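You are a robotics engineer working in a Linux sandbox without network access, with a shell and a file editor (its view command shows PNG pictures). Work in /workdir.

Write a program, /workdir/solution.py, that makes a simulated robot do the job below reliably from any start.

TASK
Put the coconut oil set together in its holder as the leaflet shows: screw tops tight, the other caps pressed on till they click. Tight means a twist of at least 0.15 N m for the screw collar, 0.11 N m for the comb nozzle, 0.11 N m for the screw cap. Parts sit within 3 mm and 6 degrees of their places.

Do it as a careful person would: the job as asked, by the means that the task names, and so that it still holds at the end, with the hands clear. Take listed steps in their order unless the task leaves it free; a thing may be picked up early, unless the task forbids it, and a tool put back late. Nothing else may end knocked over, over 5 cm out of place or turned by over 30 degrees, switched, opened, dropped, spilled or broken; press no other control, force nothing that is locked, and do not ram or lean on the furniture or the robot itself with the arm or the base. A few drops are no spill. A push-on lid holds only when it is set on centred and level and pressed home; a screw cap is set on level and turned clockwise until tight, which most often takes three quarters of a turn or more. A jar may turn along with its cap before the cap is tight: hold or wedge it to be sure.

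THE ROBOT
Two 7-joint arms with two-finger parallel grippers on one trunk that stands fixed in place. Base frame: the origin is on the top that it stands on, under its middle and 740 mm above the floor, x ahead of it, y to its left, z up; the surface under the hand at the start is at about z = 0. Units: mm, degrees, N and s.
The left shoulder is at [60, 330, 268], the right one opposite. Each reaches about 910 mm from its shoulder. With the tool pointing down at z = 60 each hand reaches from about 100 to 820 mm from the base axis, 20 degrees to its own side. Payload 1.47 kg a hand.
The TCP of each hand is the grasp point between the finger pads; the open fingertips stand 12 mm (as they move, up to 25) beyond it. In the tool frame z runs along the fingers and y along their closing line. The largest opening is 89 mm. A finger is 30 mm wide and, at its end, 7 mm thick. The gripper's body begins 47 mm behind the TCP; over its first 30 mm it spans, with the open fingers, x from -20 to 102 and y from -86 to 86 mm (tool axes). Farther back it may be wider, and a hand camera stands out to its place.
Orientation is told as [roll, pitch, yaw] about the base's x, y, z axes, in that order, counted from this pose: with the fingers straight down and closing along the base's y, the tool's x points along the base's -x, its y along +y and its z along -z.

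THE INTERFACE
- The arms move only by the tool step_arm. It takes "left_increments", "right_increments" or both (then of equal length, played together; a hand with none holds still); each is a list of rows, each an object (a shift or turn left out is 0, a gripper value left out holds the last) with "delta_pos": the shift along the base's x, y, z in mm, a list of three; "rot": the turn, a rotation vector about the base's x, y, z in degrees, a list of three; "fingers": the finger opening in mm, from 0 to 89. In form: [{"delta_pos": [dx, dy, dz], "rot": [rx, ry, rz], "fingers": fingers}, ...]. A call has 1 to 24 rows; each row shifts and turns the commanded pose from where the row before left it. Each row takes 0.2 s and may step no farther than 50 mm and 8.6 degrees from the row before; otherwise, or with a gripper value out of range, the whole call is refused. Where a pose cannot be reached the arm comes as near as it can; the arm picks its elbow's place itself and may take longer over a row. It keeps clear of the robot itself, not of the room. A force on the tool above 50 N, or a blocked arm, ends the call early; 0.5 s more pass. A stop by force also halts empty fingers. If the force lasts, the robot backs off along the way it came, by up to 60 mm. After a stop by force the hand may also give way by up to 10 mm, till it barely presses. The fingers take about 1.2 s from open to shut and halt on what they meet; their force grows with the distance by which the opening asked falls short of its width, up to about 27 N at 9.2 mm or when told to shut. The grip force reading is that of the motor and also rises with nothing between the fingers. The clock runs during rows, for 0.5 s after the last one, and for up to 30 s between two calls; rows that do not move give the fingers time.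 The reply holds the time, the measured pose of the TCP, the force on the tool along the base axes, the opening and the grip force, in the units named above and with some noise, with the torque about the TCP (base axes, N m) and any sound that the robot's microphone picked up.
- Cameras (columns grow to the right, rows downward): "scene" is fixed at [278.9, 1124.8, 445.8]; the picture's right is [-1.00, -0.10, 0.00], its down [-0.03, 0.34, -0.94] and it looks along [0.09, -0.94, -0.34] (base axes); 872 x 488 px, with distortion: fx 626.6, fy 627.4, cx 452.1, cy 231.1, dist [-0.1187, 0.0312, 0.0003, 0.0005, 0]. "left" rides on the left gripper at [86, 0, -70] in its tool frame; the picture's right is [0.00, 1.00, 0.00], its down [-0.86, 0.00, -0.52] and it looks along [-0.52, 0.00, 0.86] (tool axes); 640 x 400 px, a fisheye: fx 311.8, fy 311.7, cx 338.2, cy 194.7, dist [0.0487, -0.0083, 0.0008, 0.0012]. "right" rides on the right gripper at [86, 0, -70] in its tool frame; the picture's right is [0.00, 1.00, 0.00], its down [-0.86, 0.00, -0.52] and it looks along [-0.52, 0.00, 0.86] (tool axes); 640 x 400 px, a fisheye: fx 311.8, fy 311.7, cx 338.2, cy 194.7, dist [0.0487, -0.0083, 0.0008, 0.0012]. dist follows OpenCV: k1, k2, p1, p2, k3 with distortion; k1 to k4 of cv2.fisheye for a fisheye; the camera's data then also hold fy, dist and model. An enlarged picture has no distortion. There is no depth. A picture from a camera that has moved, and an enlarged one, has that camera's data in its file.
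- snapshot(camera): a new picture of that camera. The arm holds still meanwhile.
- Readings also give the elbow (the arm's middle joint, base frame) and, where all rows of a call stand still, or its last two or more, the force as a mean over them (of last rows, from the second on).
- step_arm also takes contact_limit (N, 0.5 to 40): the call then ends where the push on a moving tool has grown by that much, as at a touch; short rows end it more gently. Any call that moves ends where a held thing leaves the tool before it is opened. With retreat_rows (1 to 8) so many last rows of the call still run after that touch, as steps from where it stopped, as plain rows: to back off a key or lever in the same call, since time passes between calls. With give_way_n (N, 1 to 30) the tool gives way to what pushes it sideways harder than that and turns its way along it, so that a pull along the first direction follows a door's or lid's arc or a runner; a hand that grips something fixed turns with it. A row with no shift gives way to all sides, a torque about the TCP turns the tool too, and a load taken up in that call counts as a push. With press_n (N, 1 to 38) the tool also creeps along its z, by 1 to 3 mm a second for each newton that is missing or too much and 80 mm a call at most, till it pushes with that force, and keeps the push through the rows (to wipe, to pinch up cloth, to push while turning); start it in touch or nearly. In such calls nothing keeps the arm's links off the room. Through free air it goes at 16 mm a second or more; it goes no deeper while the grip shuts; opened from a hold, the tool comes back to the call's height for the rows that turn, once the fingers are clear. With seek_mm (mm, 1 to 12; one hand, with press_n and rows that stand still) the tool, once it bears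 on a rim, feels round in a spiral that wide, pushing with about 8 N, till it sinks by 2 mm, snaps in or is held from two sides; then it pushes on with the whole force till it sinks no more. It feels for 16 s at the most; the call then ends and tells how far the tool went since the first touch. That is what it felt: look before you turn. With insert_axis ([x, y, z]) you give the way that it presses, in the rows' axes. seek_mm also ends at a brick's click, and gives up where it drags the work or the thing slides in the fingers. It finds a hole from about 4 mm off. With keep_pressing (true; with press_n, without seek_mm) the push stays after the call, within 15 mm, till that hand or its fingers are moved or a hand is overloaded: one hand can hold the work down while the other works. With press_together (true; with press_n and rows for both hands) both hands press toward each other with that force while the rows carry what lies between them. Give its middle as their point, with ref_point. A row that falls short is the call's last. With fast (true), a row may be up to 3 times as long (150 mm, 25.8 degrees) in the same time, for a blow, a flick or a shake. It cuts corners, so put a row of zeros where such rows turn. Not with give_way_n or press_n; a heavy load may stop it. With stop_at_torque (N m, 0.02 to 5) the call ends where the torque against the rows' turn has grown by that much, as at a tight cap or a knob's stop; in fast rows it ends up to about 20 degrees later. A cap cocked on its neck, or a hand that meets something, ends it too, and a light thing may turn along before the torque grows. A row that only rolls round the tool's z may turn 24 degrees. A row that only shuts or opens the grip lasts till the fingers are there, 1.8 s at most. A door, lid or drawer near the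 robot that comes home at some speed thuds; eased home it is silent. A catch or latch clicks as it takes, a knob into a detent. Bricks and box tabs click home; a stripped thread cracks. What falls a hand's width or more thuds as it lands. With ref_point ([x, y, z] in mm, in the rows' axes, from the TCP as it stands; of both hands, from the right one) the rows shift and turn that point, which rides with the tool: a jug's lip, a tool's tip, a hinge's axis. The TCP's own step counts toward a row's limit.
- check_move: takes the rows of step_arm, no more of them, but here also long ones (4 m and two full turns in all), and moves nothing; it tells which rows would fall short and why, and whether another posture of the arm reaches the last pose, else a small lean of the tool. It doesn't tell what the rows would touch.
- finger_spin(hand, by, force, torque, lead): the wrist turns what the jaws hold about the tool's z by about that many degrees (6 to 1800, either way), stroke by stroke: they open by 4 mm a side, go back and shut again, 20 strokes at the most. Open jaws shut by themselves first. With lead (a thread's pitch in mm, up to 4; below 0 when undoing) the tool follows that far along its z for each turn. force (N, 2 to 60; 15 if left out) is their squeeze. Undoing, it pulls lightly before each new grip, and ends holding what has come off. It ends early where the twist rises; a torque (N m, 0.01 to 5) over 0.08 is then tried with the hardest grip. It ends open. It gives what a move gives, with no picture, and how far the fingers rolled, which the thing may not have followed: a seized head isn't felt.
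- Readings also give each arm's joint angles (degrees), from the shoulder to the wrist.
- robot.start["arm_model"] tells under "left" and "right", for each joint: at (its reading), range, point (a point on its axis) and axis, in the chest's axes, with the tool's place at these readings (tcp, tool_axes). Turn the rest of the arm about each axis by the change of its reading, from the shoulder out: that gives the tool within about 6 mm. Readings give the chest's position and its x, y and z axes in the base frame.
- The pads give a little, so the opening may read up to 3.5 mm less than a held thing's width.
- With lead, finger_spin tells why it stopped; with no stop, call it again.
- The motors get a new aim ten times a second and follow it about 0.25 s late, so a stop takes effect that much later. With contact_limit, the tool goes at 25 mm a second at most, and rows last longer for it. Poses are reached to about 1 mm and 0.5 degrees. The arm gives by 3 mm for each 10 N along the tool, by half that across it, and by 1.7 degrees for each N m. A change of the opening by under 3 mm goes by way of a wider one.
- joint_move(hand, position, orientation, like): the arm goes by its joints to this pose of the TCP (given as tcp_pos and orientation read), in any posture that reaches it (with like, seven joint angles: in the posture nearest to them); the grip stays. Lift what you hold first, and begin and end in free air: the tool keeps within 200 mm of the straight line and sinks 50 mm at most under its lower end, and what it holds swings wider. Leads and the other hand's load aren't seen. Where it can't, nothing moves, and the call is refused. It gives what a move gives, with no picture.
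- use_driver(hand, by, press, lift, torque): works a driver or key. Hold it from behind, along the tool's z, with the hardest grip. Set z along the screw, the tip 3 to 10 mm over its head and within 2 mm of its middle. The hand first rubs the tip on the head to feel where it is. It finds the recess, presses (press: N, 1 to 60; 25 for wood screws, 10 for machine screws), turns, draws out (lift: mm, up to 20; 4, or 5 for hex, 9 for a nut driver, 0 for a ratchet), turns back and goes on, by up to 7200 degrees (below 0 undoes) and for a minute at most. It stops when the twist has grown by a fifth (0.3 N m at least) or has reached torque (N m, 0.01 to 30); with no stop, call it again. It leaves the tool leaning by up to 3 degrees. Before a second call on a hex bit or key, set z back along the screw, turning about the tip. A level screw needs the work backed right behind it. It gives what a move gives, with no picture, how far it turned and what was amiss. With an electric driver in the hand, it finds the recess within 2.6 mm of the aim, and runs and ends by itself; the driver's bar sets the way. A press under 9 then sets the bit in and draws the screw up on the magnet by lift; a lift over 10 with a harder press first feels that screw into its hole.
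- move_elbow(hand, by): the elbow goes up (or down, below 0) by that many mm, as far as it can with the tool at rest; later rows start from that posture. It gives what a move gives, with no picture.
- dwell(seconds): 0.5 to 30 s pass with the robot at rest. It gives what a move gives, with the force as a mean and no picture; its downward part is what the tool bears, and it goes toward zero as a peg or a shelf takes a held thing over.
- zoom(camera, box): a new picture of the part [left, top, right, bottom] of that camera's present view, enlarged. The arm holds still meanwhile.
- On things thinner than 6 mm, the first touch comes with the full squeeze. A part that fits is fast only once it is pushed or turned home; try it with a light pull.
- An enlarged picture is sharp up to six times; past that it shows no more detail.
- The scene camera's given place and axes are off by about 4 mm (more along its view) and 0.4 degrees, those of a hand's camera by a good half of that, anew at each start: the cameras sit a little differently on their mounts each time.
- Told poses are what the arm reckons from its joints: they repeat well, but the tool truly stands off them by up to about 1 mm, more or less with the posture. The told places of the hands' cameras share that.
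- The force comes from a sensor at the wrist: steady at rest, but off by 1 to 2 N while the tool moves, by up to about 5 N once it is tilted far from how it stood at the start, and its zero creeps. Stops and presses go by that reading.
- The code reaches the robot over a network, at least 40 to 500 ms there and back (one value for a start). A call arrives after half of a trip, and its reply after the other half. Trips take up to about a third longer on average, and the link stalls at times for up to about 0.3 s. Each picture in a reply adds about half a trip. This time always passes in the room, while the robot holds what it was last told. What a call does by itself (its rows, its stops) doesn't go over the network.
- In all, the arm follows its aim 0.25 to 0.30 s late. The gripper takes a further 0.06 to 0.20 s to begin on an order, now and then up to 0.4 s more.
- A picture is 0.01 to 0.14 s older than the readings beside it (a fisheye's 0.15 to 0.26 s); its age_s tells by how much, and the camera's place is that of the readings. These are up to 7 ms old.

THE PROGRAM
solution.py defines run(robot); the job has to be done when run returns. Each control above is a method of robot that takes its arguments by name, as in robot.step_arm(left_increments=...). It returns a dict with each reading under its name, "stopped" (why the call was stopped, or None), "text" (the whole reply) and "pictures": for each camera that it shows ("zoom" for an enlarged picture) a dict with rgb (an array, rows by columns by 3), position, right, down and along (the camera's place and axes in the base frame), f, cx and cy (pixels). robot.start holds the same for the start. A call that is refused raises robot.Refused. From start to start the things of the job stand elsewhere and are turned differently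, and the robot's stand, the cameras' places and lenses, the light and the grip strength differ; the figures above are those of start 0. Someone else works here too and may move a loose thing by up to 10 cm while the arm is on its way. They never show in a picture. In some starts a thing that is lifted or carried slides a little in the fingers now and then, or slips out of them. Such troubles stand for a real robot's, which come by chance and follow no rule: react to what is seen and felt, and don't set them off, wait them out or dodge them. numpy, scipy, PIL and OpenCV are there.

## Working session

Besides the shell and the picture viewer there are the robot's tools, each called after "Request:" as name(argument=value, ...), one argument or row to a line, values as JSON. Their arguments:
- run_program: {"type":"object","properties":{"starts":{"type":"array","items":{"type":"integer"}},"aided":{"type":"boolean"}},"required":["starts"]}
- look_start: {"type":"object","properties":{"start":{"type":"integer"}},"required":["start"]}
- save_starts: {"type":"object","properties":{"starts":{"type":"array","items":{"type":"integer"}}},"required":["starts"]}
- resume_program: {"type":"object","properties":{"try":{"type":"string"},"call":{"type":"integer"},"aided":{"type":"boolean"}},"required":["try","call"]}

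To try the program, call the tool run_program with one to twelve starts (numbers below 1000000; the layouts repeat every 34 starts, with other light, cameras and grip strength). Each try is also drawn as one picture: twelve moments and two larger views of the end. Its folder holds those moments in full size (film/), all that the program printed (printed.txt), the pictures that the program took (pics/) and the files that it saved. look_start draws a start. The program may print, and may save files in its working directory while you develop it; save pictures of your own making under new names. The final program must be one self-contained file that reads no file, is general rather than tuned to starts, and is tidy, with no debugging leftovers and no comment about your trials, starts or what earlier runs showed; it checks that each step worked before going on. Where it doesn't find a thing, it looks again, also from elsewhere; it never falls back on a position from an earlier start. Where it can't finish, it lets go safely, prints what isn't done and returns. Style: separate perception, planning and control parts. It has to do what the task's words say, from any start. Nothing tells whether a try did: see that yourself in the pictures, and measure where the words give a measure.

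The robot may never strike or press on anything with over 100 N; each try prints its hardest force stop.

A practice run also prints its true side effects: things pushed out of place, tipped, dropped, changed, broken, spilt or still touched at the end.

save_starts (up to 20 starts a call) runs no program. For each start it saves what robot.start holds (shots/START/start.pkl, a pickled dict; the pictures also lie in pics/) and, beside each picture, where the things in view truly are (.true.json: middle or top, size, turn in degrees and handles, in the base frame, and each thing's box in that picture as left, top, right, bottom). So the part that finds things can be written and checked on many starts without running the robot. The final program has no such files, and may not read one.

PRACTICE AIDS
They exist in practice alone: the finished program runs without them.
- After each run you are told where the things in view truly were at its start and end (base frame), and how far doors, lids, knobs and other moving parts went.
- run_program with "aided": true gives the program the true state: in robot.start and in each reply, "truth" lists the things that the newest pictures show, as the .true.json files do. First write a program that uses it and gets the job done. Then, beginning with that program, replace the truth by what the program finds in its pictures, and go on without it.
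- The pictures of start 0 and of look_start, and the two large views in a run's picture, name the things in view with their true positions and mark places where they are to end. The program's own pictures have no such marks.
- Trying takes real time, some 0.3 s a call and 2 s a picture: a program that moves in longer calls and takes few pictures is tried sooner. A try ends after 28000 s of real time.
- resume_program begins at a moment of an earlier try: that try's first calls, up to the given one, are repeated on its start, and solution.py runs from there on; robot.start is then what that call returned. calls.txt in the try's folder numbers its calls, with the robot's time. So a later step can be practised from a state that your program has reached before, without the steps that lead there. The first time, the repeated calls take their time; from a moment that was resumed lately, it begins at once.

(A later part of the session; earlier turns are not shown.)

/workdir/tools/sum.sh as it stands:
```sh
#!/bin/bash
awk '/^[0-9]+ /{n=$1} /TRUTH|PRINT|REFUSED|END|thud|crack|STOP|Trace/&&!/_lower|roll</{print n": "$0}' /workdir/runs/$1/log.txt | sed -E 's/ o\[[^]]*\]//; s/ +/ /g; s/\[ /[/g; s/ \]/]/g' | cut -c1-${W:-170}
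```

```bash
cd /workdir && cat src/40_survey* src/42_closeups* src/25_parts* src/00_head*
```

```text
# ======================================================================================
# Perception: finding things on the table by their colours
# ======================================================================================

CELL = 4.0
WIDEST_ANGLE = 56.0


def level_grid(xs, ys):
    return np.stack(np.meshgrid(xs, ys, [0], indexing="ij"), -1)[:, :, 0]


def large_parts(mask, least):
    labels = ndimage.label(mask)[0]
    return (np.bincount(labels.ravel()) > least)[labels] & (labels > 0)


class Table:
    """The rectangle of the table top, with a grid of cells on it."""

    def __init__(self, views):
        plane = level_grid(np.arange(-800, 1400, 8.0), np.arange(-1300, 1300, 8.0))
        seen = plane[large_parts(sum(view.sample(view.bare_table(), plane) for view in views) > 0, 500)]
        if len(seen) < 2000:
            raise Trouble("the table is not in sight")

        def area(angle):
            return np.prod(np.ptp(np.percentile(seen[::3] @ turn(UP * angle), [0.3, 99.7], 0), axis=0)[:2])

        yaw = min(np.arange(-45, 45, 0.5), key=area)
        low, high = np.percentile(seen @ turn(UP * yaw), [0.05, 99.95], 0)
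        self.pose, self.half = Pose.upright(turn(UP * yaw) @ (low + high) / 2, yaw), (high - low)[:2] / 2
        self.cells = self.pose @ level_grid(*[np.arange(-half, half, CELL) for half in self.half])

    def walls(self):
        """Nothing is known to be free beyond the edges that lie ahead of the robot."""
        edges = [(sign * self.pose.R[:, k], self.half[k]) for k in (0, 1) for sign in (-1, 1)]
        return [Wall(normal, normal @ self.pose.p + half - 20) for normal, half in edges if normal[0] > 0.5]

    def margin(self, points):
        """How far inside the table's edges the points lie."""
        return (self.half - np.abs((self.pose.inverse() @ points)[..., :2])).min(-1)

    def cell(self, point):
        """The index of the cell under a point."""
        index = ((self.pose.inverse() @ point)[:2] + self.half) / CELL
        return tuple(np.clip(index, 0, np.array(self.cells.shape[:2]) - 1).astype(int))

    def shadow(self, eye, outlines, z, stride=1):
        """Which cells, raised to the height z, are hidden from the eye by solids with these outlines."""
        mask = np.zeros(self.cells[::stride, ::stride].shape[:2], np.uint8)
        for points in outlines:
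            points = points[points[:, 2] < eye[2] - 10]
            if len(points) > 2 and points[:, 2].max() > z:
                cast = eye + (points - eye) * ((eye[2] - z) / (eye[2] - np.maximum(points[:, 2:], z)))
                index = ((self.pose.inverse() @ cast)[:, :2] + self.half) / (CELL * stride)
                cv2.fillConvexPoly(mask, cv2.convexHull(np.round(index[:, ::-1]).astype(np.int32)), 1)
        return mask > 0


def sharpness(picture, points):
    """Pixels to the millimetre at these points; 0 where they are not in the picture."""
    sight = points - picture.pose.p
    distance = np.linalg.norm(sight, axis=-1)
    ahead = sight @ picture.pose.R[:, 2] > distance * np.cos(np.radians(WIDEST_ANGLE))
    return picture.focus[0] / distance * (ahead & picture.inside(picture.project(points), 3))


class View:
    """A wide picture with its colours taken relative to the table's, and the outlines of the robot at that time."""

    def __init__(self, picture, tint, robot=(), trust=1.0):
        self.picture, self.robot, self.trust = picture, robot, trust
        self.tints = (tints(picture.rgb) - tint).astype(np.float16)
        self.layers = {}

    def sample(self, image, points):
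        return cv2.remap(image, self.picture.project(points).astype(np.float32), None, cv2.INTER_LINEAR)

    def bare_table(self):
        """The large areas of the table's colour."""
        smooth = cv2.blur(self.tints.astype(np.float32), (3, 3))
        mask = cv2.morphologyEx((likeness(smooth, "table") > 0.5).astype(np.uint8), cv2.MORPH_OPEN, np.ones((5, 5)))
        return large_parts(mask, 0.015 * mask.size).astype(np.uint8)

    def layer(self, table, z):
        """The tints seen at the table's cells raised to the height z, and how much each of them counts."""
        if z not in self.layers:
            eye, points = self.picture.pose.p, table.cells + UP * z
            behind = eye + (points - eye) * eye[2] / (eye[2] - z)
            weight = self.trust * sharpness(self.picture, points) ** 2 * np.where(table.margin(behind) > 10, 1, 0.1)
            weight[ndimage.binary_dilation(table.shadow(eye, self.robot, z), iterations=3)] = 0
            self.layers[z] = np.dstack([self.sample(self.tints.astype(np.float32), points), weight]).astype(np.float16)
        layer = self.layers[z].astype(np.float32)
        return layer[..., :3], layer[..., 3]


def disc(radius):
    return lambda x, y: np.hypot(x, y) - radius


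def slab(x_half, y_from, y_to):
    return lambda x, y: np.maximum(np.abs(x) - x_half, np.maximum(y_from - y, y - y_to))


class Template(NamedTuple):
    """A thing's colour, and its cross sections as (height, distance from the section's rim)."""

    colour: str
    sections: tuple
    yaws: range = range(1)


TEMPLATES = {
    "leaflet": Template("pale", ((8, slab(210, -96, -40)), (60, slab(210, -67, -30)), (130, slab(210, -27, 4))),
                        range(0, 360, 5)),
    "holder": Template("pale", ((8, slab(125, -40, 40)), (28, slab(125, -40, 40))), range(0, 180, 6)),
    "block": Template("wood", ((28, slab(50, -20, 20)), (60, slab(50, -20, 20))), range(0, 180, 12)),
    "brown": Template("brown", ((8, disc(21)), (28, disc(21)))),
    "white": Template("pale", ((8, disc(18)), (28, disc(18)), (60, disc(18)))),
    "blue": Template("blue", ((8, disc(14)),)),
    "nozzle": Template("green", ((8, disc(12)),)),
    "hood": Template("orange", ((8, disc(12)), (28, disc(12)))),
    "collar": Template("gold", ((8, disc(12)),)),
    "tip": Template("red", ((8, disc(6)),)),
    "button": Template("dark", ((8, disc(8)),)),
    "roller": Template("pale", ((8, disc(7)),)),
    "cap": Template("pale", ((28, disc(10)),)),
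    "pump": Template("pale", ((8, disc(7)),)),
}


def kernel(section, yaw):
    """Weights that average over a section, less half the average over a ring round it."""
    x, y = np.meshgrid(*[np.arange(-62, 63) * CELL] * 2, indexing="ij")
    c, s = level(yaw)[:2]
    distance = section(c * x + s * y, c * y - s * x)
    inside, ring = distance <= -1, (distance > 5) & (distance < 15)
    cut = 62 - int(np.maximum(np.abs(x), np.abs(y))[ring].max() / CELL)
    return (inside / inside.sum() - 0.5 * ring / ring.sum())[cut:125 - cut, cut:125 - cut].astype(np.float32)


class Survey:
    """What some wide views together tell of the things on the table."""

    def __init__(self, table, views=()):
        self.table, self.views = table, list(views)

    def weights(self, z, known):
        """For each view the tints at the height z, and their weights where no known thing is in the way."""
        for view in self.views:
            seen, weight = view.layer(self.table, z)
            hidden = ndimage.binary_dilation(self.table.shadow(view.picture.pose.p, known, z), iterations=1)
            yield seen, weight * ~hidden

    def evidence(self, z, colour, known):
        """Positive where the views agree on the colour at the height z, negative where they see the table."""
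        votes, total = 0.0, 0.02
        for seen, weight in self.weights(z, known):
            match, bare = likeness(seen, colour), likeness(seen, "table")
            votes, total = votes + weight * (match - bare), total + weight * (match + bare + 0.3)
        return votes / total

    def candidates(self, name, known, most=4):
        """The likeliest poses of a thing with their scores, best first."""
        template = TEMPLATES[name]
        layers = [(self.evidence(z, template.colour, known), section) for z, section in template.sections]
        best, best_yaw = np.full(layers[0][0].shape, -np.inf, np.float32), np.zeros(layers[0][0].shape)
        for yaw in template.yaws:
            score = sum(cv2.filter2D(layer, -1, kernel(section, yaw), borderType=cv2.BORDER_CONSTANT)
                        for layer, section in layers) / len(layers)
            best_yaw[score > best] = yaw
            best = np.maximum(best, score)
        best[self.table.margin(self.table.cells) < 20] = -1
        peaks = np.argwhere(best == ndimage.maximum_filter(best, 9))
        peaks = sorted(map(tuple, peaks), key=lambda peak: -best[peak])[:most]
        return [(float(best[peak]), Pose.upright(self.table.cells[peak], self.table.pose.yaw + best_yaw[peak]))
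                for peak in peaks]


# ======================================================================================
# Perception: telling and measuring things in enlarged pictures
# ======================================================================================

LEAST_SUPPORT = 0.42
TRACKED = 0.33
SURE = 0.55
BEYOND_DOUBT = 95.0
LEAST_COLOUR = 0.2
LEAST_RIBS = 0.45
FEWEST_EDGES = 60
YAW_PERIODS = {"holder": 360, "block": 180, "brown": 90, "white": 90, "blue": 90, "blue with roller": 90}
RESTING_TILTS = {"pump": (82,), "nozzle": (100, 96), "roller": (90, 131, 180)}
LEANING_TILTS = (35, 62, 115)


def is_upright(pose):
    return pose.tilt < 20


def is_inverted(pose):
    return pose.tilt > 160


def is_lying(pose):
    return not (is_upright(pose) or is_inverted(pose))


def is_raised(spot):
    """Whether a spot lies in or on another thing rather than on the table."""
    return spot[2] > 5


def resting_tilts(name):
    """The tilts, other than upright, at which a part comes to rest on level ground."""
    return RESTING_TILTS.get(name, (90, 180))


def attitudes(name, tilts):
    """A spread of attitudes with these tilts; the nozzle's comb points to one side."""
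    return [turn(UP * yaw) @ turn([0, tilt, 0]) @ turn(UP * roll)
            for tilt in tilts for yaw in range(0, 360 if tilt < 180 else YAW_PERIODS.get(name, 1), 30)
            for roll in ((-104, 104) if name == "nozzle" else (0,))]


def resting(name, spot, attitude):
    """The pose of a part that rests in this attitude with its middle over a spot of the ground."""
    pose = Pose(spot - attitude @ SHAPES[name].middle, attitude)
    return pose.shifted(UP * (spot[2] - lowest(name, pose)))


def lowest(name, pose):
    return (pose @ SHAPES[name].corners)[:, 2].min()


def likeliest(fits):
    return max(fits, key=lambda fit: fit.support * min(fit.count / 120, 1))


def overlaps(name, pose, things):
    """Whether a part in this pose would lie within one of the things, each a (shape, pose)."""
    skin = pose @ SHAPES[name].skin[::7]
    return any(piece.solid(place, 0).distance(skin).min() < -5 for shape, place in things for piece in shape.pieces)


class CloseUp:
    """An enlarged picture from a hand's camera; shifts are reckoned in the level axes of that hand."""

    def __init__(self, picture, tint, tool, opening):
        self.picture, self.tint, self.tool = picture, tint, tool
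        self.hand = hand_covers(tool, opening)
        self.axes = turn(UP * heading(np.cross(tool.R[:, 1], -UP)))

    def in_view(self, covers):
        """The hand, and those of the covers that may be in the picture."""
        spans = [self.picture.project(pose @ shape.corners[::3]) for shape, pose in covers]
        size = self.picture.width, self.picture.height
        return self.hand + [cover for cover, span in zip(covers, spans)
                            if (span.max(0) > -30).all() and (span.min(0) - 30 < size).all()]

    def fitter(self, name, covers):
        return Fitter(SHAPES[name], [(self.picture, self.in_view(covers))], self.axes)

    def tints_at(self, points):
        pixels = self.picture.project(points).astype(np.float32)[None]
        smooth = cv2.blur(self.picture.rgb, (3, 3))
        patch = cv2.remap(smooth, pixels, None, cv2.INTER_LINEAR, borderMode=cv2.BORDER_REPLICATE)
        return log_tints(patch[0]) - self.tint

    def colour_share(self, name, pose, covers):
        """How much of a thing's inside, as seen, has its colour."""
        rim = SHAPES[name].outline(pose, self.picture, self.in_view(covers), 120)[0]
        if not len(rim):
            return 0.0
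        core = np.outer(np.clip(rim[:, 2], 3, SHAPES[name].height - 3), UP)
        return float(likeness(self.tints_at(pose @ (0.6 * rim + 0.4 * core)), TEMPLATES[name].colour).mean())

    def ribbed_share(self, pose, covers):
        """How much of the screw cap's side, as seen, has ribs that run along its axis."""
        picture, eye = self.picture, self.picture.pose.p
        points = pose @ np.vstack([circle(11.7, z) for z in range(6, 25, 3)])
        outward = unit(np.cross(np.cross(pose.R[:, 2], points - pose.p), pose.R[:, 2]))
        points = points[((outward * unit(eye - points)).sum(1) > 0.25) & picture.inside(picture.project(points), 3)]
        points = points[~hidden_by(self.in_view(covers), points, eye)]
        if len(points) < 10:
            return 0.0
        pixels = picture.project(points)
        across = unit(picture.project(points + pose.R[:, 2]) - pixels)[:, ::-1] * [1, -1]
        scale = picture.focus[0] / np.linalg.norm(pose.p - eye)
        return float(picture.edges_near(pixels, across, 0.5 * scale)[1].mean())

    def bears_out(self, name, fit, covers):
        """Bottles are told by their size, the mirror-like cap by its ribs if it lies, and the rest by colour."""
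        if fit.support <= (LEAST_SUPPORT if name in PARTS else SURE) or fit.count <= FEWEST_EDGES:
            return False
        if name == "cap":
            return not is_lying(fit.pose) or self.ribbed_share(fit.pose, covers) > LEAST_RIBS
        return name in POCKETS or self.colour_share(name, fit.pose, covers) > LEAST_COLOUR

    def comb_turned(self, pose):
        """The nozzle's pose, turned about its axis to where its teeth are seen: against the ground, or as stripes."""
        picture, eye = self.picture, self.picture.pose.p
        stem = Shape(SHAPES["nozzle"].pieces[:3])
        teeth = np.array([(x, 0, z) for x in np.linspace(6.5, 22, 9) for z in np.linspace(26, 55, 16)])
        stripes = np.array([cv2.dilate(edges, np.ones((5, 5))) for edges in picture.directed_edges])

        def evidence(turned):
            points = turned @ teeth
            pixels = picture.project(points)
            along, upward = (picture.project(points + axis) - pixels for axis in (turned.R[:, 0], turned.R[:, 2]))
            area = np.abs(along[:, 0] * upward[:, 1] - along[:, 1] * upward[:, 0]) / np.square(along).sum(1).max() + 0.1
            seen = picture.inside(pixels) & ~hidden_by(self.hand + [(stem, pose)], points, eye, 0.3)
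            column, row = np.round(pixels * seen[:, None]).astype(int).T
            striped = stripes[np.round(heading(along) / 22.5 + 4).astype(int) % 8, row, column]
            free = ~stem.hides(pose, eye + 1.5 * (points - eye), eye, 0.5)
            cue = likeness(self.tints_at(points), "green") * np.where(free, 0.6 + 0.4 * striped, striped) - 0.3
            within = np.where(teeth[:, 0] < 21, 1, -1)
            return (seen * np.sqrt(area) * cue * np.linalg.norm(along, axis=1) * within).sum()

        return max((pose @ Pose.upright((0, 0, 0), yaw) for yaw in range(0, 360, 4)), key=evidence)

    def right_way_round(self, name, pose, covers):
        """A cap's outline is much the same end for end; its opening, a dark hole, tells which end is in view."""
        if name not in CAP_MOUTHS:
            return pose
        eye, radius = self.picture.pose.p, CAP_MOUTHS[name]
        ends = pose, pose @ Pose(UP * SHAPES[name].height, turn([180, 0, 0]))
        opened, closed = sorted(ends, key=lambda end: end.R[:, 2] @ (eye - end.p))
        fitter = Fitter(Shape([lathe((radius, 0), (radius, 0.05))]), [(self.picture, self.in_view(covers))], opened.R)
        rim = fitter.refine(opened, (0.7, 0.7, 0, 0, 0, 0), 0.7)
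        if opened.R[:, 2] @ unit(opened.p - eye) < 0.17 or rim.count < 200:
            return pose
        inside, outside = (np.median(self.tints_at(rim.pose @ circle(r, 0))[:, 2])
                           for r in (0.6 * radius, radius + 1.1))
        return opened if rim.support > LEAST_SUPPORT and outside - inside > 0.5 else closed

    def track(self, name, pose, covers, reach, turn_by=0.0):
        """The fit of a thing that stands or lies within `reach` mm and `turn_by` degrees of this pose."""
        turn_by = turn_by if name in YAW_PERIODS or is_lying(pose) else 0.0
        step = max(0.6, reach / 9, np.ptp(SHAPES[name].corners) / 150)
        fitter, span = self.fitter(name, covers), (reach, reach, 0, 0, 0, turn_by)
        fit = fitter.find(pose, span, step)
        if name == "nozzle" and fit.support > LEAST_SUPPORT / 2:
            fit = fitter.refine(self.comb_turned(fit.pose), span, step)
        return fit

    def in_hand(self, name, pose):
        """The fit of a held part that has not tilted; it is taken to have slid only if that fits far better."""
        fitter, square = self.fitter(name, []), name in POCKETS
        kept = fitter.find(pose, (3, 1, 0, 0, 0, 0), 0.6, (3, 1, 0, 0, 0, square))
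        sunk = fitter.find(pose, (4, 0, 4.2, 0, 0, 0), 0.6, (4, 1, 4, 0, 0, square))
        return sunk if sunk.support > kept.support + (0.0 if square else 0.1) else kept

    def slid(self, name, pose):
        """The fit of a held part that may have slid or tilted between the fingers."""
        return self.fitter(name, []).find(pose, (8, 0, 10, 0, 20, 0), 1.0, (6, 1, 8, 1, 15, name in POCKETS))

    def seated(self, name, seat, covers):
        """The fit of a part that stands on its seat or somewhat higher."""
        return self.fitter(name, covers).find(seat, (1.2, 1.2, 8, 0, 0, 0), 0.6, (1, 1, 8, 0, 0, name in POCKETS))

    def _fallen(self, name, spot, covers, tilts, free=False):
        """The best fits of a part that lies near a spot at one of these tilts, or at any tilt near them if `free`."""
        fitter, reach = self.fitter(name, covers), 14 + SHAPES[name].height / 3
        roughs = [fitter.search(resting(name, spot, attitude), np.array([reach, reach, 0, 0, 0, 12]), reach / 11, 1)[0]
                  for attitude in attitudes(name, tilts)]
        fits = []
        for rough in sorted(roughs, key=lambda fit: fit.support * np.sqrt(fit.count))[-6:]:
            fit = fitter.refine(rough.pose, (5, 5, 0, 0, 0, 20), 3)
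            if free:
                pose = fitter.refine(fit.pose, (5, 5, 5, 20, 20, 20), 3).pose
                ground = np.r_[(pose @ SHAPES[name].middle)[:2], spot[2]]
                fit = self.track(name, resting(name, ground, pose.R), covers, 8, 6)
            fits.append(fit)
        return fits

    def _standing(self, name, guess, covers):
        """The best fits of a thing that stands near the guess, turned in all the ways that can be told apart."""
        if name in PARTS:
            return [self.track(name, Pose.upright(guess.p, yaw), covers, 14, 15)
                    for yaw in range(0, YAW_PERIODS.get(name, 1), 30)]
        return [self.track(name, guess @ Pose.upright((0, 0, 0), yaw), covers, 16, 8)
                for yaw in range(0, YAW_PERIODS[name], 180)]

    def _anyhow(self, name, guess, covers):
        """The best fit of a part that has come to rest near the guess, on level ground or leaning on something."""
        def possible(fits):
            fits = [fit for fit in fits if fit.weight > BEYOND_DOUBT or not overlaps(name, fit.pose, covers)]
            return likeliest([Fit(guess)] + fits)

        fit = possible(self._standing(name, guess, covers) + self._fallen(name, guess.p, covers, resting_tilts(name)))
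        fit = possible([fit, self.track(name, fit.pose, covers, 14, 8)])
        if fit.support > SURE + 0.15:
            return fit
        leaning = possible(self._fallen(name, guess.p, covers, resting_tilts(name)[:1] + LEANING_TILTS, free=True))
        return leaning if leaning.support > max(fit.support + 0.08, SURE - 0.05) else fit

    def identify(self, name, guess, covers, state):
        """The pose of the thing if it is "seated" at the guess, or "standing" or "fallen" near it; else None."""
        if state == "seated":
            fit = self.seated(name, guess, covers)
        elif state == "fallen":
            fit = self._anyhow(name, guess, covers)
            if is_raised(guess.p) and (fit.support < SURE - 0.04 or fit.count < 100):
                return None
        else:
            fit = likeliest(self._standing(name, guess, covers))
            fit = likeliest([fit, self.track(name, fit.pose, covers, 14, 8)])
        return self.right_way_round(name, fit.pose, covers) if self.bears_out(name, fit, covers) else None


# ======================================================================================
# The set
# ======================================================================================

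class Part(NamedTuple):
    """One part of the set. Heights count from a part's foot, along its axis."""

    title: str
    onto: str           # what it is fitted to
    how: str            # "set", "press" or "screw"
    seat: float         # the height of its foot over that thing's foot when it is home
    travel: float       # how far above its seat it may first bear, once it has found its way
    width: float        # between the fingers
    reach: float        # the height that the fingertips go down to
    waist: float        # the height at which it is gripped when it lies
    twist: float = 0.0  # what counts as tight, in N m


PARTS = {
    "brown": Part("brown bottle", "holder", "set", 8, 2.5, 42, 48, 42),
    "white": Part("white bottle", "holder", "set", 8, 2.5, 36, 55, 52),
    "blue": Part("blue bottle", "holder", "set", 8, 2.5, 28, 36, 38),
    "pump": Part("pump", "brown", "set", 29.7, 2.5, 12, 62.5, 41),
    "roller": Part("roller ball insert", "blue", "press", 66, 3.5, 15, 7.5, 9.5),
    "cap": Part("screw cap", "blue", "screw", 60.3, 9.0, 23, 8, 21, 0.11),
    "collar": Part("screw collar", "brown", "screw", 76.5, 9.0, 27, 3, 9, 0.15),
    "nozzle": Part("comb nozzle", "white", "screw", 87, 9.0, 27, 4, 6, 0.11),
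    "tip": Part("tip cap", "nozzle", "press", 62, 4.0, 13, 3, 9),
    "button": Part("pump button", "pump", "press", 75.5, 4.0, 16, 3, 9),
    "hood": Part("pump hood", "collar", "press", 15.5, 3.0, 26, 12, 25),
}
"""Puts the coconut oil set together in its holder.

Perception picks out things by colour in wide views and measures them by fitting their shapes to the edges in close-ups.
Planning keeps a model of the table and chooses hands, grasps and ways that stay clear of everything on it.
Control carries the plans out, and checks each step by sight, force, twist and sound before the next one.

Units are mm, degrees, N and N m; poses are in the base frame unless it is said otherwise.
"""

import contextlib
import copy
import functools
import itertools
from typing import NamedTuple

import cv2
import numpy as np
from scipy import ndimage
from scipy.spatial import ConvexHull
from scipy.spatial.transform import Rotation


class Trouble(Exception):
    """A step did not work; the caller may try it again."""


class Blocked(Trouble):
    """An arm did not get to where it was to go."""


class Refusal(Trouble):
    """The robot would not carry out a call, and nothing has moved."""


class DeadEnd(Exception):
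    """There is nothing left to try."""
```

```bash
cd /workdir && W=150 tools/sum.sh 036_start45 | grep -v "TRUTH\|REFUSED\|thud" | uniq -f1 -c | head -40; cat tools/dbg.py; cat tools/lg.sh
```

```text
      1 57: PRINT brown bottle: it stands too high
      1 62: PRINT brown bottle: it is not where it was
      1 77: 77 139s step_ l _push_in<_insert<_bring_home p[308. 426.9 82.9] F[-2.4 -1.2 7.1] Mz 0.04 w 42.1 miss[-4.1 -1.1 3.4] STOP stopped in row 3 (left ha
      1 78: PRINT brown bottle: it came down on a rim
      1 242: PRINT screw cap: it came down on a rim
      1 465: PRINT The set is put together.
      1 465: END calls 465 pics 80 cpu 40 real 881 MB 290
# ---------------------------------------------------------------- development harness
import pickle as _pk, time as _time, sys as _sys, traceback as _tb, resource as _res
np.set_printoptions(precision=1,suppress=True,linewidth=220)
_log=open('log.txt','w',buffering=1); _print=print
def log(*a): _print(*a,file=_log)
def print(*a): _print(*a); log('PRINT',*a)
_NAMES={'marble bottle holder':'holder','brown square bottle':'brown','white square bottle':'white','blue square bottle':'blue','pump':'pump','screw collar':'collar','pump button':'button','pump hood':'hood','comb nozzle':'nozzle','tip cap':'tip','roller ball insert':'roller','screw cap':'cap','leaflet':'leaflet'}
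class _D: n=0; pics=0; truth={}; world=None; crew=None; data=open('data.pkl','wb'); t0=_time.time()
def _stack(skip=2):
    f=_sys._getframe(skip); out=[]
    while f and f.f_code.co_name!='run' and len(out)<9:
        if not f.f_code.co_name.startswith(('<','_w')) and f.f_code.co_name not in('call','play'): out.append(f.f_code.co_name)
        f=f.f_back
    return '<'.join(out[:3])
def _truth(tr):
    if isinstance(tr,dict): tr=tr.get('things',tr)
    for t in tr:
        if t['name'] in _NAMES:
            n=_NAMES[t['name']]; o=_D.truth.get(n)
            if o and np.linalg.norm(np.subtract(o['centre'],t['centre']))>4 and not(_D.crew and _D.crew.load and _D.crew.load.name==n): log('   TRUTH moved',n,np.array(o['centre']),'->',np.array(t['centre']),t['foot_top_z'],t['yaw'])
            _D.truth[n]=t
def _tp(n):
    t=_D.truth.get(n)
    if not t: return None
    P=Pose.upright([*t['centre'][:2],t['foot_top_z'][0]],t['yaw'])
    return P@Pose([-3.5,0,0]) if n=='nozzle' else P
_call=Link.call
def _wcall(self,name,**k):
    if _D.n==0 and 'truth' in self.robot.start: _truth(self.robot.start['truth'])
    try: r=_call(self,name,**k)
    except Trouble as t: log('REFUSED',name,t,k if name!='step_arm' else ''); raise
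    _D.n+=1
    h=k.get('hand') or k.get('camera') or ('left' if 'left_increments' in k else 'right' if 'right_increments' in k else '')
    s=f"{_D.n} {r.get('time',0):.0f}s {name[:5]} {h[:1]} {_stack()}"
    if name in('step_arm','joint_move'):
        s+=f" p{np.array(r[h+'_tcp_pos'])} o{np.array(r[h+'_orientation'])} F{np.array(r.get(h+'_mean force',r[h+'_ft_force']))} Mz {r[h+'_wrist_torque'][2]:.2f} w {r[h+'_opening']}"
        if name=='joint_move': s+=f" dq {np.abs(np.array(r[h+'_joint angles'])-k['like']).max():.0f}"
        c=_D.crew
        if c and c.load and c.load.hand==h and PARTS[c.load.name].onto in c.world.places:
            m=(c.arms[h].pose@c.load.grip).p-c.world.seat(c.load.name).p
            if np.abs(m).max()<40: s+=f' miss{m}'
    if r.get('heard'): s+=f" HEARD {r['heard']}"
    if r.get('stopped'): s+=' STOP '+r['stopped'][:150]
    if 'truth' in r: _truth(r['truth'])
    for c,d in r.get('pictures',{}).items():
        _D.pics+=1; s+=f' pic{_D.pics}'
        d={k2:v for k2,v in d.items() if k2!='rgb'}; d.update(n=_D.n,tag=_stack(),cam=h,png=cv2.imencode('.png',r['pictures'][c]['rgb'][...,:3],[cv2.IMWRITE_PNG_COMPRESSION,1])[1],state={k2:v for k2,v in self.state.items() if k2 not in('pictures','text','truth','arm_model')},T=dict(_D.truth))
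        c=_D.crew
        if c: d.update(P={n:(v.p,v.R) for n,v in c.world.places.items()},mounts={h2:(e.mount.p,e.mount.R) for h2,e in c.eyes.items()},tints={h2:e.tint for h2,e in c.eyes.items()},load=c.load and (c.load.hand,c.load.name,c.load.grip.p,c.load.grip.R))
        _pk.dump(d,_D.data); _D.data.flush()
    log(s); return r
Link.call=_wcall
_cinit=Crew.__init__
def _wcinit(self,robot): _cinit(self,robot); _D.crew=self
Crew.__init__=_wcinit
def _name(shape): return next((n for n,v in SHAPES.items() if v is shape),'fingers')
def _err(n,pose,axes):
    t=_tp(n)
    if not t: return ''
    return f' true{(pose.p-t.p)@axes}'+(f' {wrap(pose.yaw-t.yaw,YAW_PERIODS.get(n,360)):.1f}' if n in YAW_PERIODS or n in('nozzle','leaflet') else '')
_find=Fitter.find
def _wfind(self,pose,*a,**k):
    f=_find(self,pose,*a,**k); n=_name(self.shape); st=_stack()
    if 'identify' not in st: log(f'   fit {n} {st} sup {f.support:.2f}/{f.count} d{(f.pose.p-pose.p)@self.axes} r{turn_vector(f.pose.R@pose.R.T)@self.axes}'+_err(n,f.pose,self.axes))
    return f
Fitter.find=_wfind
_bears=CloseUp.bears_out
def _wbears(self,n,fit,covers):
    r=_bears(self,n,fit,covers); log(f'   bears {n} {_stack()} {r} sup {fit.support:.2f}/{fit.count} col {self.colour_share(n,fit.pose,covers):.2f} tilt {fit.pose.tilt:.0f} at{fit.pose.p}'+_err(n,fit.pose,np.eye(3))); return r
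CloseUp.bears_out=_wbears
_cand=Survey.candidates
def _wcand(self,n,*a,**k):
    r=_cand(self,n,*a,**k); t=_tp(n if n!='block' else 'pump')
    log(f'   cand {n}',*[f'{s:.2f}'+(f'({np.linalg.norm((P.p-t.p)[:2]):.0f})' if t else str(P.p[:2].round())) for s,P in r]); return r
Survey.candidates=_wcand
def _wrap_run(run):
    def wrapped(robot):
        try: run(robot)
        except Exception: log(_tb.format_exc()); _print(_tb.format_exc()[-600:])
        log('END calls',_D.n,'pics',_D.pics,'cpu',round(_time.process_time()),'real',round(_time.time()-_D.t0),'MB',_res.getrusage(0).ru_maxrss//1024)
    return wrapped
if 'run' in globals(): run=_wrap_run(run)
#!/bin/bash
# lg.sh RUN FROM TO : compact log between two call numbers
awk -v a=$2 -v b=$3 '/^[0-9]+ /{n=$1} n>=a&&n<=b' /workdir/runs/$1/log.txt | grep -v "cand " | sed -E 's/ o\[[^]]*\]//; s/ +/ /g; s/\[ /[/g; s/ \]/]/g; s/step_ //; s/<(__enter__|__exit__|_advance|put_on)//g; s/STOP .*(force on the tool changed|torque grew|left the tool|blocked).*/STOP \1/' | cut -c1-${W:-150}
```

```bash
cd /workdir && cat src/60_control* src/62_eye* src/35_things*
```

```text
# ======================================================================================
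# Control
# ======================================================================================

class Link:
    """The robot, with its newest readings and a count of the clicks that it has heard."""

    def __init__(self, robot):
        self.robot, self.state, self.clicks = robot, robot.start, 0

    def call(self, name, **arguments):
        try:
            reply = getattr(self.robot, name)(**arguments)
        except self.robot.Refused as refusal:
            raise Refusal(f"{name} was refused: {refusal}") from None
        if "left_tcp_pos" in reply:
            self.state = reply
        self.clicks += any(sound in str(reply.get("heard")) for sound in ("snap", "click"))
        return reply


class Arm:
    """One arm's motions."""

    def __init__(self, link, name):
        self.link, self.name = link, name
        chest = Pose(link.state["chest position"], np.transpose(link.state["chest axes"]))
        self.chain = Chain(link.state["arm_model"][name], chest)
        self.aim = self.pose

    def reading(self, key):
        return np.array(self.link.state[f"{self.name}_{key}"], float)

    @property
    def pose(self):
        return Pose.from_reading(self.reading("tcp_pos"), self.reading("orientation"))

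    @property
    def q(self):
        return self.reading("joint angles")

    @property
    def opening(self):
        return float(self.reading("opening"))

    @property
    def twist(self):
        return float(self.reading("wrist_torque")[2])

    def play(self, rows, **options):
        """Plays the rows; returns the last reply."""
        for first in range(0, len(rows), 24):
            reply = self.link.call("step_arm", **{f"{self.name}_increments": rows[first:first + 24]}, **options)
            for row in rows[first:first + 24]:
                self.aim = Pose(self.aim.p + row.get("delta_pos", 0), turn(row.get("rot", (0, 0, 0))) @ self.aim.R)
            if reply["stopped"] or options.keys() & {"press_n", "give_way_n", "ref_point"}:
                self.aim = self.pose
            if reply["stopped"]:
                break
        return reply

    def rows_to(self, *poses, step=30.0, start=None):
        """The rows that lead through these poses."""
        rows = []
        for a, b in itertools.pairwise((start or self.aim, *poses)):
            shift, rotation = b.p - a.p, turn_vector(b.R @ a.R.T)
            count = int(np.ceil(max(np.linalg.norm(shift) / step, np.linalg.norm(rotation) / 8, 0.001)))
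            rows += [{"delta_pos": (shift / count).tolist(), "rot": (rotation / count).tolist()}] * count
        return rows

    def line(self, *poses, step=30.0, **options):
        """Straight moves that must not be stopped; they end at rest."""
        self._insist(self.play(self.rows_to(*poses, step=step) + [{}], **options))
        if np.linalg.norm(self.pose.p - poses[-1].p) > 6:
            raise Blocked(f"the {self.name} hand fell short of its aim")

    def roll(self, angle, step=24.0, pitch=0.0, **options):
        """Turns the tool clockwise, as seen from above, and follows a thread of this pitch."""
        count = int(np.ceil(abs(angle) / step))
        row = {"rot": [0, 0, -angle / count], "delta_pos": [0, 0, -pitch * angle / count / 360]}
        return self.play([row] * count, **options)

    def bear(self, pose, force):
        """Aims so far past the pose, at its present height, that the tool pushes straight down with this force."""
        shift, rotation = self.chain.give(self.q, UP * force)
        aim = Pose(np.r_[pose.p[:2], self.pose.p[2]] - shift, turn(-rotation) @ pose.R)
        return self.play(self.rows_to(aim, step=2.5))

    def fingers(self, opening):
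        return self.play([{"fingers": float(np.clip(opening, 0, FULL_OPENING))}])

    def joints(self, goal, halvings=4):
        """A joint move in hops short enough to be played as they are."""
        start = self.q
        p = self.chain.forward(np.linspace(start, goal, 9))[0]
        straight = segment_distance(p, p[0], p[-1]).max() < 110 and p[:, 2].min() > min(p[0, 2], p[-1, 2]) - 25
        if not halvings:
            return self._hop(goal)
        if straight:
            with contextlib.suppress(Refusal):
                return self._hop(goal)
        self.joints((start + goal) / 2, halvings - 1)
        return self.joints(goal, halvings - 1)

    def _hop(self, goal):
        position, orientation = self.chain.pose(goal).reading()
        reply = self.link.call("joint_move", hand=self.name, position=position, orientation=orientation,
                               like=np.asarray(goal).tolist())
        self.aim = self.pose if reply["stopped"] else Pose.from_reading(position, orientation)
        self._insist(reply)

    def _insist(self, reply):
        if "left the tool" in str(reply["stopped"]):
            raise Trouble("it slipped out of the fingers")
        if reply["stopped"]:
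            raise Blocked(f"the {self.name} arm was stopped on its way")


class Eye:
    """A hand's camera; its true place on the hand is found from the sight of the fingers."""

    def __init__(self, link, arm):
        self.link, self.arm = link, arm
        self.lens = Picture(link.state["pictures"][arm.name])
        self.mount = arm.pose.inverse() @ self.lens.pose
        self.tint = table_tint(self.lens.rgb)
        self.calibrated = False

    def camera(self, tool=None):
        return self.lens.moved((tool or self.arm.pose) @ self.mount)

    def glance(self):
        data = self.link.call("snapshot", camera=self.arm.name)["pictures"][self.arm.name]
        return Picture(data, self.arm.pose @ self.mount)

    def look(self, points, margin=0.0):
        """A close-up of these points and of so many mm round them."""
        points = np.vstack([points + margin * side for side in (*np.eye(3), *-np.eye(3))])
        data = self.link.call("zoom", camera=self.arm.name, box=self.camera().box_round(points))["pictures"]["zoom"]
        return CloseUp(Picture(data, self.arm.pose @ self.mount), self.tint, self.arm.pose, self.arm.opening)

    def calibrate(self):
        """Needs empty fingers, half open and at rest."""
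        view = self.look(self.arm.pose @ cuboid((-12, 20), (-44, 44), (-5, 30)).rings.reshape(-1, 3))
        (fingers, tool), knuckles = view.hand
        fitter = Fitter(fingers, [(view.picture, [knuckles])], tool.R)
        fit = fitter.find(tool, (6, 6, 6, 0, 0, 0), 0.8, (4, 4, 4, 0.15, 0.15, 0.15))
        if fit.support > LEAST_SUPPORT:
            self.mount, self.calibrated = fit.pose.inverse() @ tool @ self.mount, True


@functools.lru_cache(maxsize=64)
def finger_shape(opening):
    """The fingers' ends as the hand camera sees them, in the tool frame."""
    tip, half, pieces = np.sqrt(55.9 ** 2 - (opening / 2 - 8.5) ** 2) - 30.2, opening / 2, []
    for side in (-1, 1):
        for width, end, layer, chamfer in ((15.7, -2.0, (0.13, 2.2), 2.75), (16.4, -0.73, (2.1, 6.9), 2.75),
                                           (8.3, -12.44, (6.0, 13.87), 0.01)):
            y = sorted(side * (half + v) for v in layer)
            pieces.append(Piece([rectangle((-x, x), y, tip + z) for x, z in
                                 ((width, -38), (width, end - chamfer), (width - chamfer, end))], creases=False))
    return Shape(pieces)


@functools.lru_cache(maxsize=64)
def knuckle_shape(opening):
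    """What else of the gripper hides things from the hand camera, in the tool frame."""
    tip, half = fingertip(opening), opening / 2
    pieces = [cuboid((-21, 21), (-52, 52), (-130, PALM + 1))]
    for side in (-1, 1):
        spans = ((-75, (8, 90)), (tip - 58, (max(half - 16, 4), half + 36)), (tip - 37, (half, half + 20)))
        pieces.append(Piece([rectangle((-17, 18), sorted(side * v for v in y), z) for z, y in spans[::2]]))
    return Shape(pieces)


def hand_covers(tool, opening):
    """The parts of a hand that hide things from its own camera, each with its pose."""
    return [(finger_shape(round(opening, 1)), tool), (knuckle_shape(round(opening, 1)), tool)]


def outlines_of(covers):
    return [pose @ piece.rings.reshape(-1, 3) for shape, pose in covers for piece in shape.pieces]


def bottle_shape(width, shoulder, neck, bore, label):
    half, top, bend = width / 2, shoulder + 14, 3.9
    rings = [(bend * np.sin(a), bend - bend * np.cos(a)) for a in np.linspace(0.2, np.pi / 2, 4)]
    rings += [(r, shoulder - z) for r, z in rings[::-1]]
    body = Piece([rectangle(*[(bend - r - half, half + r - bend)] * 2, z, r) for r, z in rings])
    reach, low = label
    stripes = [(turn(UP * a) @ [[half + 0.3] * 2, [-reach, reach], [low + z] * 2]).T for a in range(0, 360, 90)
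               for z in (0, 2.4, 27.6, 30)]
    return Shape([body, lathe((neck, shoulder - 1), (neck, top))],
                 [loop(circle(bore, top))] + [(ends, unit(ends.sum(0) * [1, 1, 0])) for ends in stripes])


def rounded(radius, height, rounding):
    """The profile of a cylinder whose top edge is rounded."""
    return [(radius, 0)] + [(radius - rounding * (1 - np.cos(a)), height - rounding * (1 - np.sin(a)))
                            for a in np.linspace(0, np.pi / 2, 5)]


def mouth(radius):
    """The rim of the opening in a part's underside."""
    return loop(circle(radius, 0), -UP)


CAP_MOUTHS = {"cap": 8.5, "tip": 3.2, "button": 2.3, "hood": 10.7}
POCKETS = {"brown": (-82.25, 43.55), "white": (0.0, 37.55), "blue": (78.2, 29.55)}
BLOCK_HOLES = (Pose((-26, 0, 8)), Pose((26, 0, 8)))
SHAPES = {
    "leaflet": Shape([
        Piece([rectangle((-210, 210), (-97, -94), 2), rectangle((-210, 210), (52, 55), 264)], creases=False),
        Piece([rectangle((-205, 205), (-80, 97), 0), rectangle((-150, 150), (45, 55), 230)], creases=False)]),
    "block": Shape([cuboid((-50.1, 50.1), (-20, 20), (4, 66)), cuboid((-55.2, 55.2), (-28, 28), (0, 4.5))],
                   [loop(circle(5.7, 66) + hole.p * [1, 0, 0]) for hole in BLOCK_HOLES]),
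    "holder": Shape([cuboid((-125, 125), (-40, 40), (0, 32))],
                    [loop(rectangle((x - w / 2, x + w / 2), (-w / 2, w / 2), 32)) for x, w in POCKETS.values()]),
    "brown": bottle_shape(42, 74, 9.35, 7.15, (17, 36.8)),
    "white": bottle_shape(36, 84, 9.35, 7.15, (14.5, 46.8)),
    "blue": bottle_shape(28, 58, 7.35, 5.15, (11.4, 23.8)),
    "pump": Shape([lathe((1.55, 0), (1.55, 33)), lathe((1.55, 32), (4.45, 38), (4.45, 58)),
                   lathe((9.55, 58), (9.55, 59.5)), lathe((6.2, 59), (5.3, 71.5)),
                   lathe((2, 71), (2, 82.4), (1.4, 83))]),
    "roller": Shape([lathe((3.9, 0), (4.75, 0.85), (4.75, 6.5)), lathe((7.42, 6), (7.42, 14.1), (5.0, 16.6)),
                     lathe((5, 15), (4.3, 16.6), (2.5, 18.3), (0.5, 19))]),
    "collar": Shape([lathe((13.1, 0), (13.1, 14.9)), lathe((10.55, 14), (10.55, 19.9), (9.57, 21))],
                    [loop(circle(6.87, 21)), mouth(10.6)]),
    "nozzle": Shape([lathe((13.48, 0), (13.48, 13.9), (5.45, 19.85)), lathe((5.45, 19.8), (4.5, 62)),
                     lathe((2.8, 61), (2.8, 70.5), (1.85, 72)),
                     cuboid((4, 20.5), (-0.7, 0.7), (24.5, 56), creases=False)], [mouth(10.6)]),
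    "cap": Shape([lathe(*rounded(11.7, 29.6, 2.6))], [mouth(CAP_MOUTHS["cap"])]),
    "tip": Shape([lathe(*rounded(6.42, 15.85, 1.8))], [mouth(CAP_MOUTHS["tip"])]),
    "button": Shape([lathe(*rounded(7.9, 15.75, 1.1))], [mouth(CAP_MOUTHS["button"])]),
    "hood": Shape([lathe(*rounded(13.2, 34.2, 1.15))], [mouth(CAP_MOUTHS["hood"])]),
}
SHAPES["blue with roller"] = SHAPES["blue"].topped(SHAPES["roller"], PARTS["roller"].seat)
```

```bash
cd /workdir && W=170 tools/lg.sh 036_start45 44 92
```

```text
44 64s l fingers<_grip<take p[302.4 233.4 71.5] F[0.2 0.5 0.3] Mz 0.00 w 42.1
45 66s l _hovering<take p[301.4 233.9 193.6] F[0.8 0.6 -1.7] Mz 0.00 w 42.1
46 68s joint l _hop<joints<_reach p[311.8 426.1 193.6] F[0. 0.4 -1.7] Mz 0.00 w 42.1 dq 0
47 72s l line<_hovering p[312.2 425.7 117.3] F[0.5 0.3 -1.7] Mz 0.00 w 42.1 miss[-0.7 -0.1 37.8]
48 0s zoom l look<_take_aim<fit pic33
 fit brown in_hand<_take_aim<fit sup 0.68/271 d[-0. -0.1 0.] r[-0. -0. 0.1] true[-0.4 -0.2 -0.2] 0.4
 fit brown in_hand<_take_aim<fit sup 0.76/271 d[-0.4 -0.1 -0.4] r[-0. -0. 0.1] true[-0.7 -0.2 -0.6] 0.4
 fit holder track<_take_aim<fit sup 0.86/165 d[1.2 0.8 0.] r[0. 0. -0.] true[0.3 -0.5 0.] 0.2
49 74s l line<_insert<_bring_home p[313.8 427.6 107.1] F[0.1 0.5 -1.7] Mz 0.01 w 42.1 miss[0.3 0.2 27.2]
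50 76s l _lower<_push_in<_insert p[313.4 427.5 101.7] F[0. 0.2 -1.6] Mz 0.01 w 42.1 miss[-0.1 0.1 21.8] STOP force on the tool changed
51 78s l _lower<_push_in<_insert p[313.2 427.4 101.8] F[-0.1 0.4 -1.7] Mz 0.01 w 42.1 miss[0.2 -0.4 21.9] STOP force on the tool changed
52 96s l _push_in<_insert<_bring_home p[310.5 424.6 80.2] F[-1. 0.1 5.4] Mz 0.29 w 42.1 miss[-4.1 -2.3 0.4]
53 97s l bear<_release<_bring_home p[310.6 424.6 80.2] F[-12.8 4.5 8.9] Mz 0.30 w 42.1 miss[-4. -2.2 0.4]
54 100s l fingers<_release<_bring_home p[310.5 424.7 80.2] F[-0. 0.5 -0.3] Mz 0.00 w 54.4
55 101s l line<_bring_home<fit p[315. 423.6 115.5] F[0.2 0.4 -0.3] Mz 0.00 w 54.4
56 0s zoom l look<_look_at<_inspect pic34
 fit brown seated<_inspect<_bring_home sup 0.33/258 d[-0.8 -0.8 6.1] r[0. 0. -0.1] true[3.7 -1.5 6.1] 0.3
57 104s l _hovering<fit p[315. 423.3 192.] F[0.1 0.3 0.3] Mz 0.00 w 54.4
PRINT brown bottle: it stands too high
58 106s l fingers<fasten_again p[315. 423.3 191.7] F[0.1 0.3 0.1] Mz 0.00 w 56.2
59 107s joint l _hop<joints<_reach p[313. 426.1 193.6] F[0.2 0.8 0.] Mz 0.01 w 56.2 dq 1
60 110s l line<_hovering p[312.7 425.7 144.4] F[0.1 0.6 0.] Mz 0.00 w 56.2
61 0s zoom l look<_look_at<_aim_at pic35
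 fit brown track<_aim_at<_grip sup 0.31/261 d[-0.6 0.5 0.] r[0. 0. 0.1] true[3.1 -1. 6.1] 0.3
62 112s l _hovering<fasten_again p[312.3 426. 193.5] F[-0.1 0.1 -0.2] Mz 0.00 w 56.2
PRINT brown bottle: it is not where it was
63 0s snaps s view<search<_find pic36
64 0s snaps l glance<view<search pic37
65 0s snaps r glance<view<search pic38
66 0s zoom l look<_close_up<_examine pic39
 fit brown track<_standing<_anyhow sup 0.14/184 d[-0. -12.9 0.] r[0. 0. -16.8] true[-265.8 -82.4 -8.] 36.2
 fit brown track<_standing<_anyhow sup 0.09/192 d[-2.1 -12.4 0.] r[0. 0. 6.2] true[-267.8 -81.9 -8.] -0.8
 fit brown track<_standing<_anyhow sup 0.13/221 d[-2.5 -9.7 0.] r[0. 0. -5.2] true[-268.3 -79.2 -8.] 17.8
 fit brown track<_fallen<_anyhow sup 0.13/228 d[0.6 4.5 0.] r[-0. 0. -5.3] true[-280.7 -75.1 10.6] 14.7
 fit brown track<_fallen<_anyhow sup 0.16/180 d[4. -0.7 0.] r[0. 0. 1.2] true[-318.9 -100.8 13.1] -1.8
 fit brown track<_fallen<_anyhow sup 0.22/156 d[4.8 1.4 0.] r[0. -0. 1.6] true[-196.1 -61.9 47.4] 32.5
 fit brown track<_fallen<_anyhow sup 0.28/127 d[-0.3 -0.2 0.] r[-0. -0. -0.2] true[-202.9 -69.3 45.8] 7.6
 fit brown track<_fallen<_anyhow sup 0.10/160 d[5.8 -1.3 0.] r[-0. 0. -0.7] true[-194.8 -67.1 20.7] 29.3
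 fit brown track<_fallen<_anyhow sup 0.13/157 d[1.1 0.1 0.] r[0. 0. 0.1] true[-260.7 -82.5 9.4] 26.2
 bears brown identify<_examine<search False sup 0.16/170 col 0.25 tilt 90 at[117.1 147.4 21.] true[-191.9 -277.6 13.] 25.8
67 0s zoom l look<_close_up<_examine pic40
 fit brown track<_standing<_anyhow sup 0.20/116 d[-14.6 7.3 0.] r[0. 0. -12.1] true[-202.9 -217.3 -8.] 40.9
 fit brown track<_standing<_anyhow sup 0.15/113 d[-14.1 13.9 0.] r[0. 0. 5.1] true[-202.4 -210.7 -8.] -1.9
 fit brown track<_standing<_anyhow sup 0.16/138 d[-13.9 12.4 0.] r[0. 0. 5.4] true[-202.2 -212.2 -8.] 28.4
 fit brown track<_fallen<_anyhow sup 0.12/68 d[1. 0.8 -0.] r[-0. 0. 0.5] true[-164.6 -167.6 41.6] 35.7
 fit brown track<_fallen<_anyhow sup 0.23/104 d[-0.4 5.6 0.] r[-0. -0. -3.8] true[-265.9 -265.9 15.5] 29.0
 fit brown track<_fallen<_anyhow sup 0.18/56 d[3.1 2.3 0.] r[-0. 0. -0.1] true[-184.4 -166.5 18.1] 35.2
 fit brown track<_fallen<_anyhow sup 0.14/178 d[1.2 -0.1 0.] r[-0. -0. -0.6] true[-202.3 -217.5 3.6] -44.2
 fit brown track<_fallen<_anyhow sup 0.28/110 d[7.8 -7.1 0.] r[-0. 0. -3.2] true[-164. -185.2 40.7] 39.0
 fit brown track<_fallen<_anyhow sup 0.15/149 d[-0.3 1.3 0.] r[-0. 0. -2.9] true[-242.6 -252.3 9.8] 41.5
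 bears brown identify<_examine<search False sup 0.20/116 col 0.00 tilt 0 at[279.3 129.2 0.] true[-29.7 -295.8 -8.] 40.9
68 0s zoom l look<_close_up<_examine pic41
 bears brown identify<_examine<search True sup 0.44/254 col 0.20 tilt 0 at[310.6 425.9 10.7] true[1.6 0.9 2.7] -0.1
69 121s l fingers<fasten_again p[312.3 426.1 193.3] F[-0.1 0.2 -0.2] Mz 0.00 w 56.2
70 122s joint l _hop<joints<_reach p[311. 426. 193.4] F[0. 0. -0.6] Mz 0.00 w 56.2 dq 1
71 125s l line<_hovering p[310.4 426. 139.9] F[0.2 0.3 0.] Mz 0.01 w 56.2
72 0s zoom l look<_look_at<_aim_at pic42
 fit brown track<_aim_at<_grip sup 0.42/263 d[-0.2 -0.1 0.] r[0. 0. 0.4] true[1.6 -0.3 2.7] 0.4
73 130s l line<_grip<fasten_again p[310.5 425.7 82.] F[0.1 0.6 -0.2] Mz 0.00 w 56.2
74 132s l fingers<_grip<fasten_again p[310.4 425.9 82.2] F[0.1 0.5 0.] Mz 0.00 w 42.1
75 133s l _lower<_push_in<_insert p[310.4 426. 82.2] F[-0.6 0.2 0.4] Mz -0.01 w 42.1 miss[-2.7 -1.3 2.7] STOP force on the tool changed
76 135s l _lower<_push_in<_insert p[310.5 426.1 82.3] F[-3.8 -0.6 1.8] Mz 0.11 w 42.1 miss[-3. -1.1 2.8] STOP force on the tool changed
77 139s l _push_in<_insert<_bring_home p[308. 426.9 82.9] F[-2.4 -1.2 7.1] Mz 0.04 w 42.1 miss[-4.1 -1.1 3.4] STOP stopped in row 3 (left hand): it sank and bears again, 
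78 141s l _hovering<fasten_again p[307.9 426.8 193.4] F[0.4 0.1 -1.2] Mz 0.01 w 42.1
PRINT brown bottle: it came down on a rim
79 143s joint l _hop<joints<_reach p[456.3 565.5 192.6] F[0.1 0.2 -1.8] Mz 0.00 w 42.1 dq 3
80 148s l line<_hovering p[456.9 564.9 105.9] F[0.2 0.3 -1.7] Mz 0.01 w 42.1
81 151s l _lower<set_down<_unload p[457.3 565. 74.1] F[0.1 0.3 0.1] Mz 0.02 w 42.1 STOP force on the tool changed
82 152s l bear<_release<set_down p[457.3 565. 74.1] F[0.3 0.3 0.1] Mz 0.01 w 42.1
83 154s l fingers<_release<set_down p[457.3 565. 74.] F[0.1 0.2 0.1] Mz 0.01 w 54.4
84 156s l _hovering<set_down p[456.5 564.5 193.] F[-0.1 0. -0.2] Mz 0.01 w 54.4
85 158s l fingers<take p[456.7 564.6 192.9] F[0.1 0.5 0.1] Mz 0.01 w 56.5
86 159s joint l _hop<joints<_reach p[457.2 565.3 194.2] F[0.3 0.5 0.] Mz 0.01 w 56.5 dq 4
87 163s l line<_hovering p[457.3 564.7 129.2] F[0.4 0.5 -0.1] Mz 0.00 w 56.5
88 0s zoom l look<_look_at<_aim_at pic43
 fit brown track<_aim_at<_grip sup 0.68/274 d[-1.3 -0. 0.] r[0. 0. 0.2] true[0.6 -1.2 -0.1] 0.3
89 167s l line<_grip<take p[456.1 564.1 71.3] F[0. 0.5 -0.1] Mz 0.00 w 56.5
90 170s l fingers<_grip<take p[456.1 564.2 71.6] F[0. 0.5 0.2] Mz 0.00 w 42.1
91 172s l _hovering<take p[455.6 564.5 193.5] F[0.1 0.4 -1.6] Mz 0.00 w 42.1
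92 174s joint l _hop<joints<_reach p[312.4 427.2 193.3] F[0.4 0.7 -1.8] Mz 0.00 w 42.1 dq 1
```

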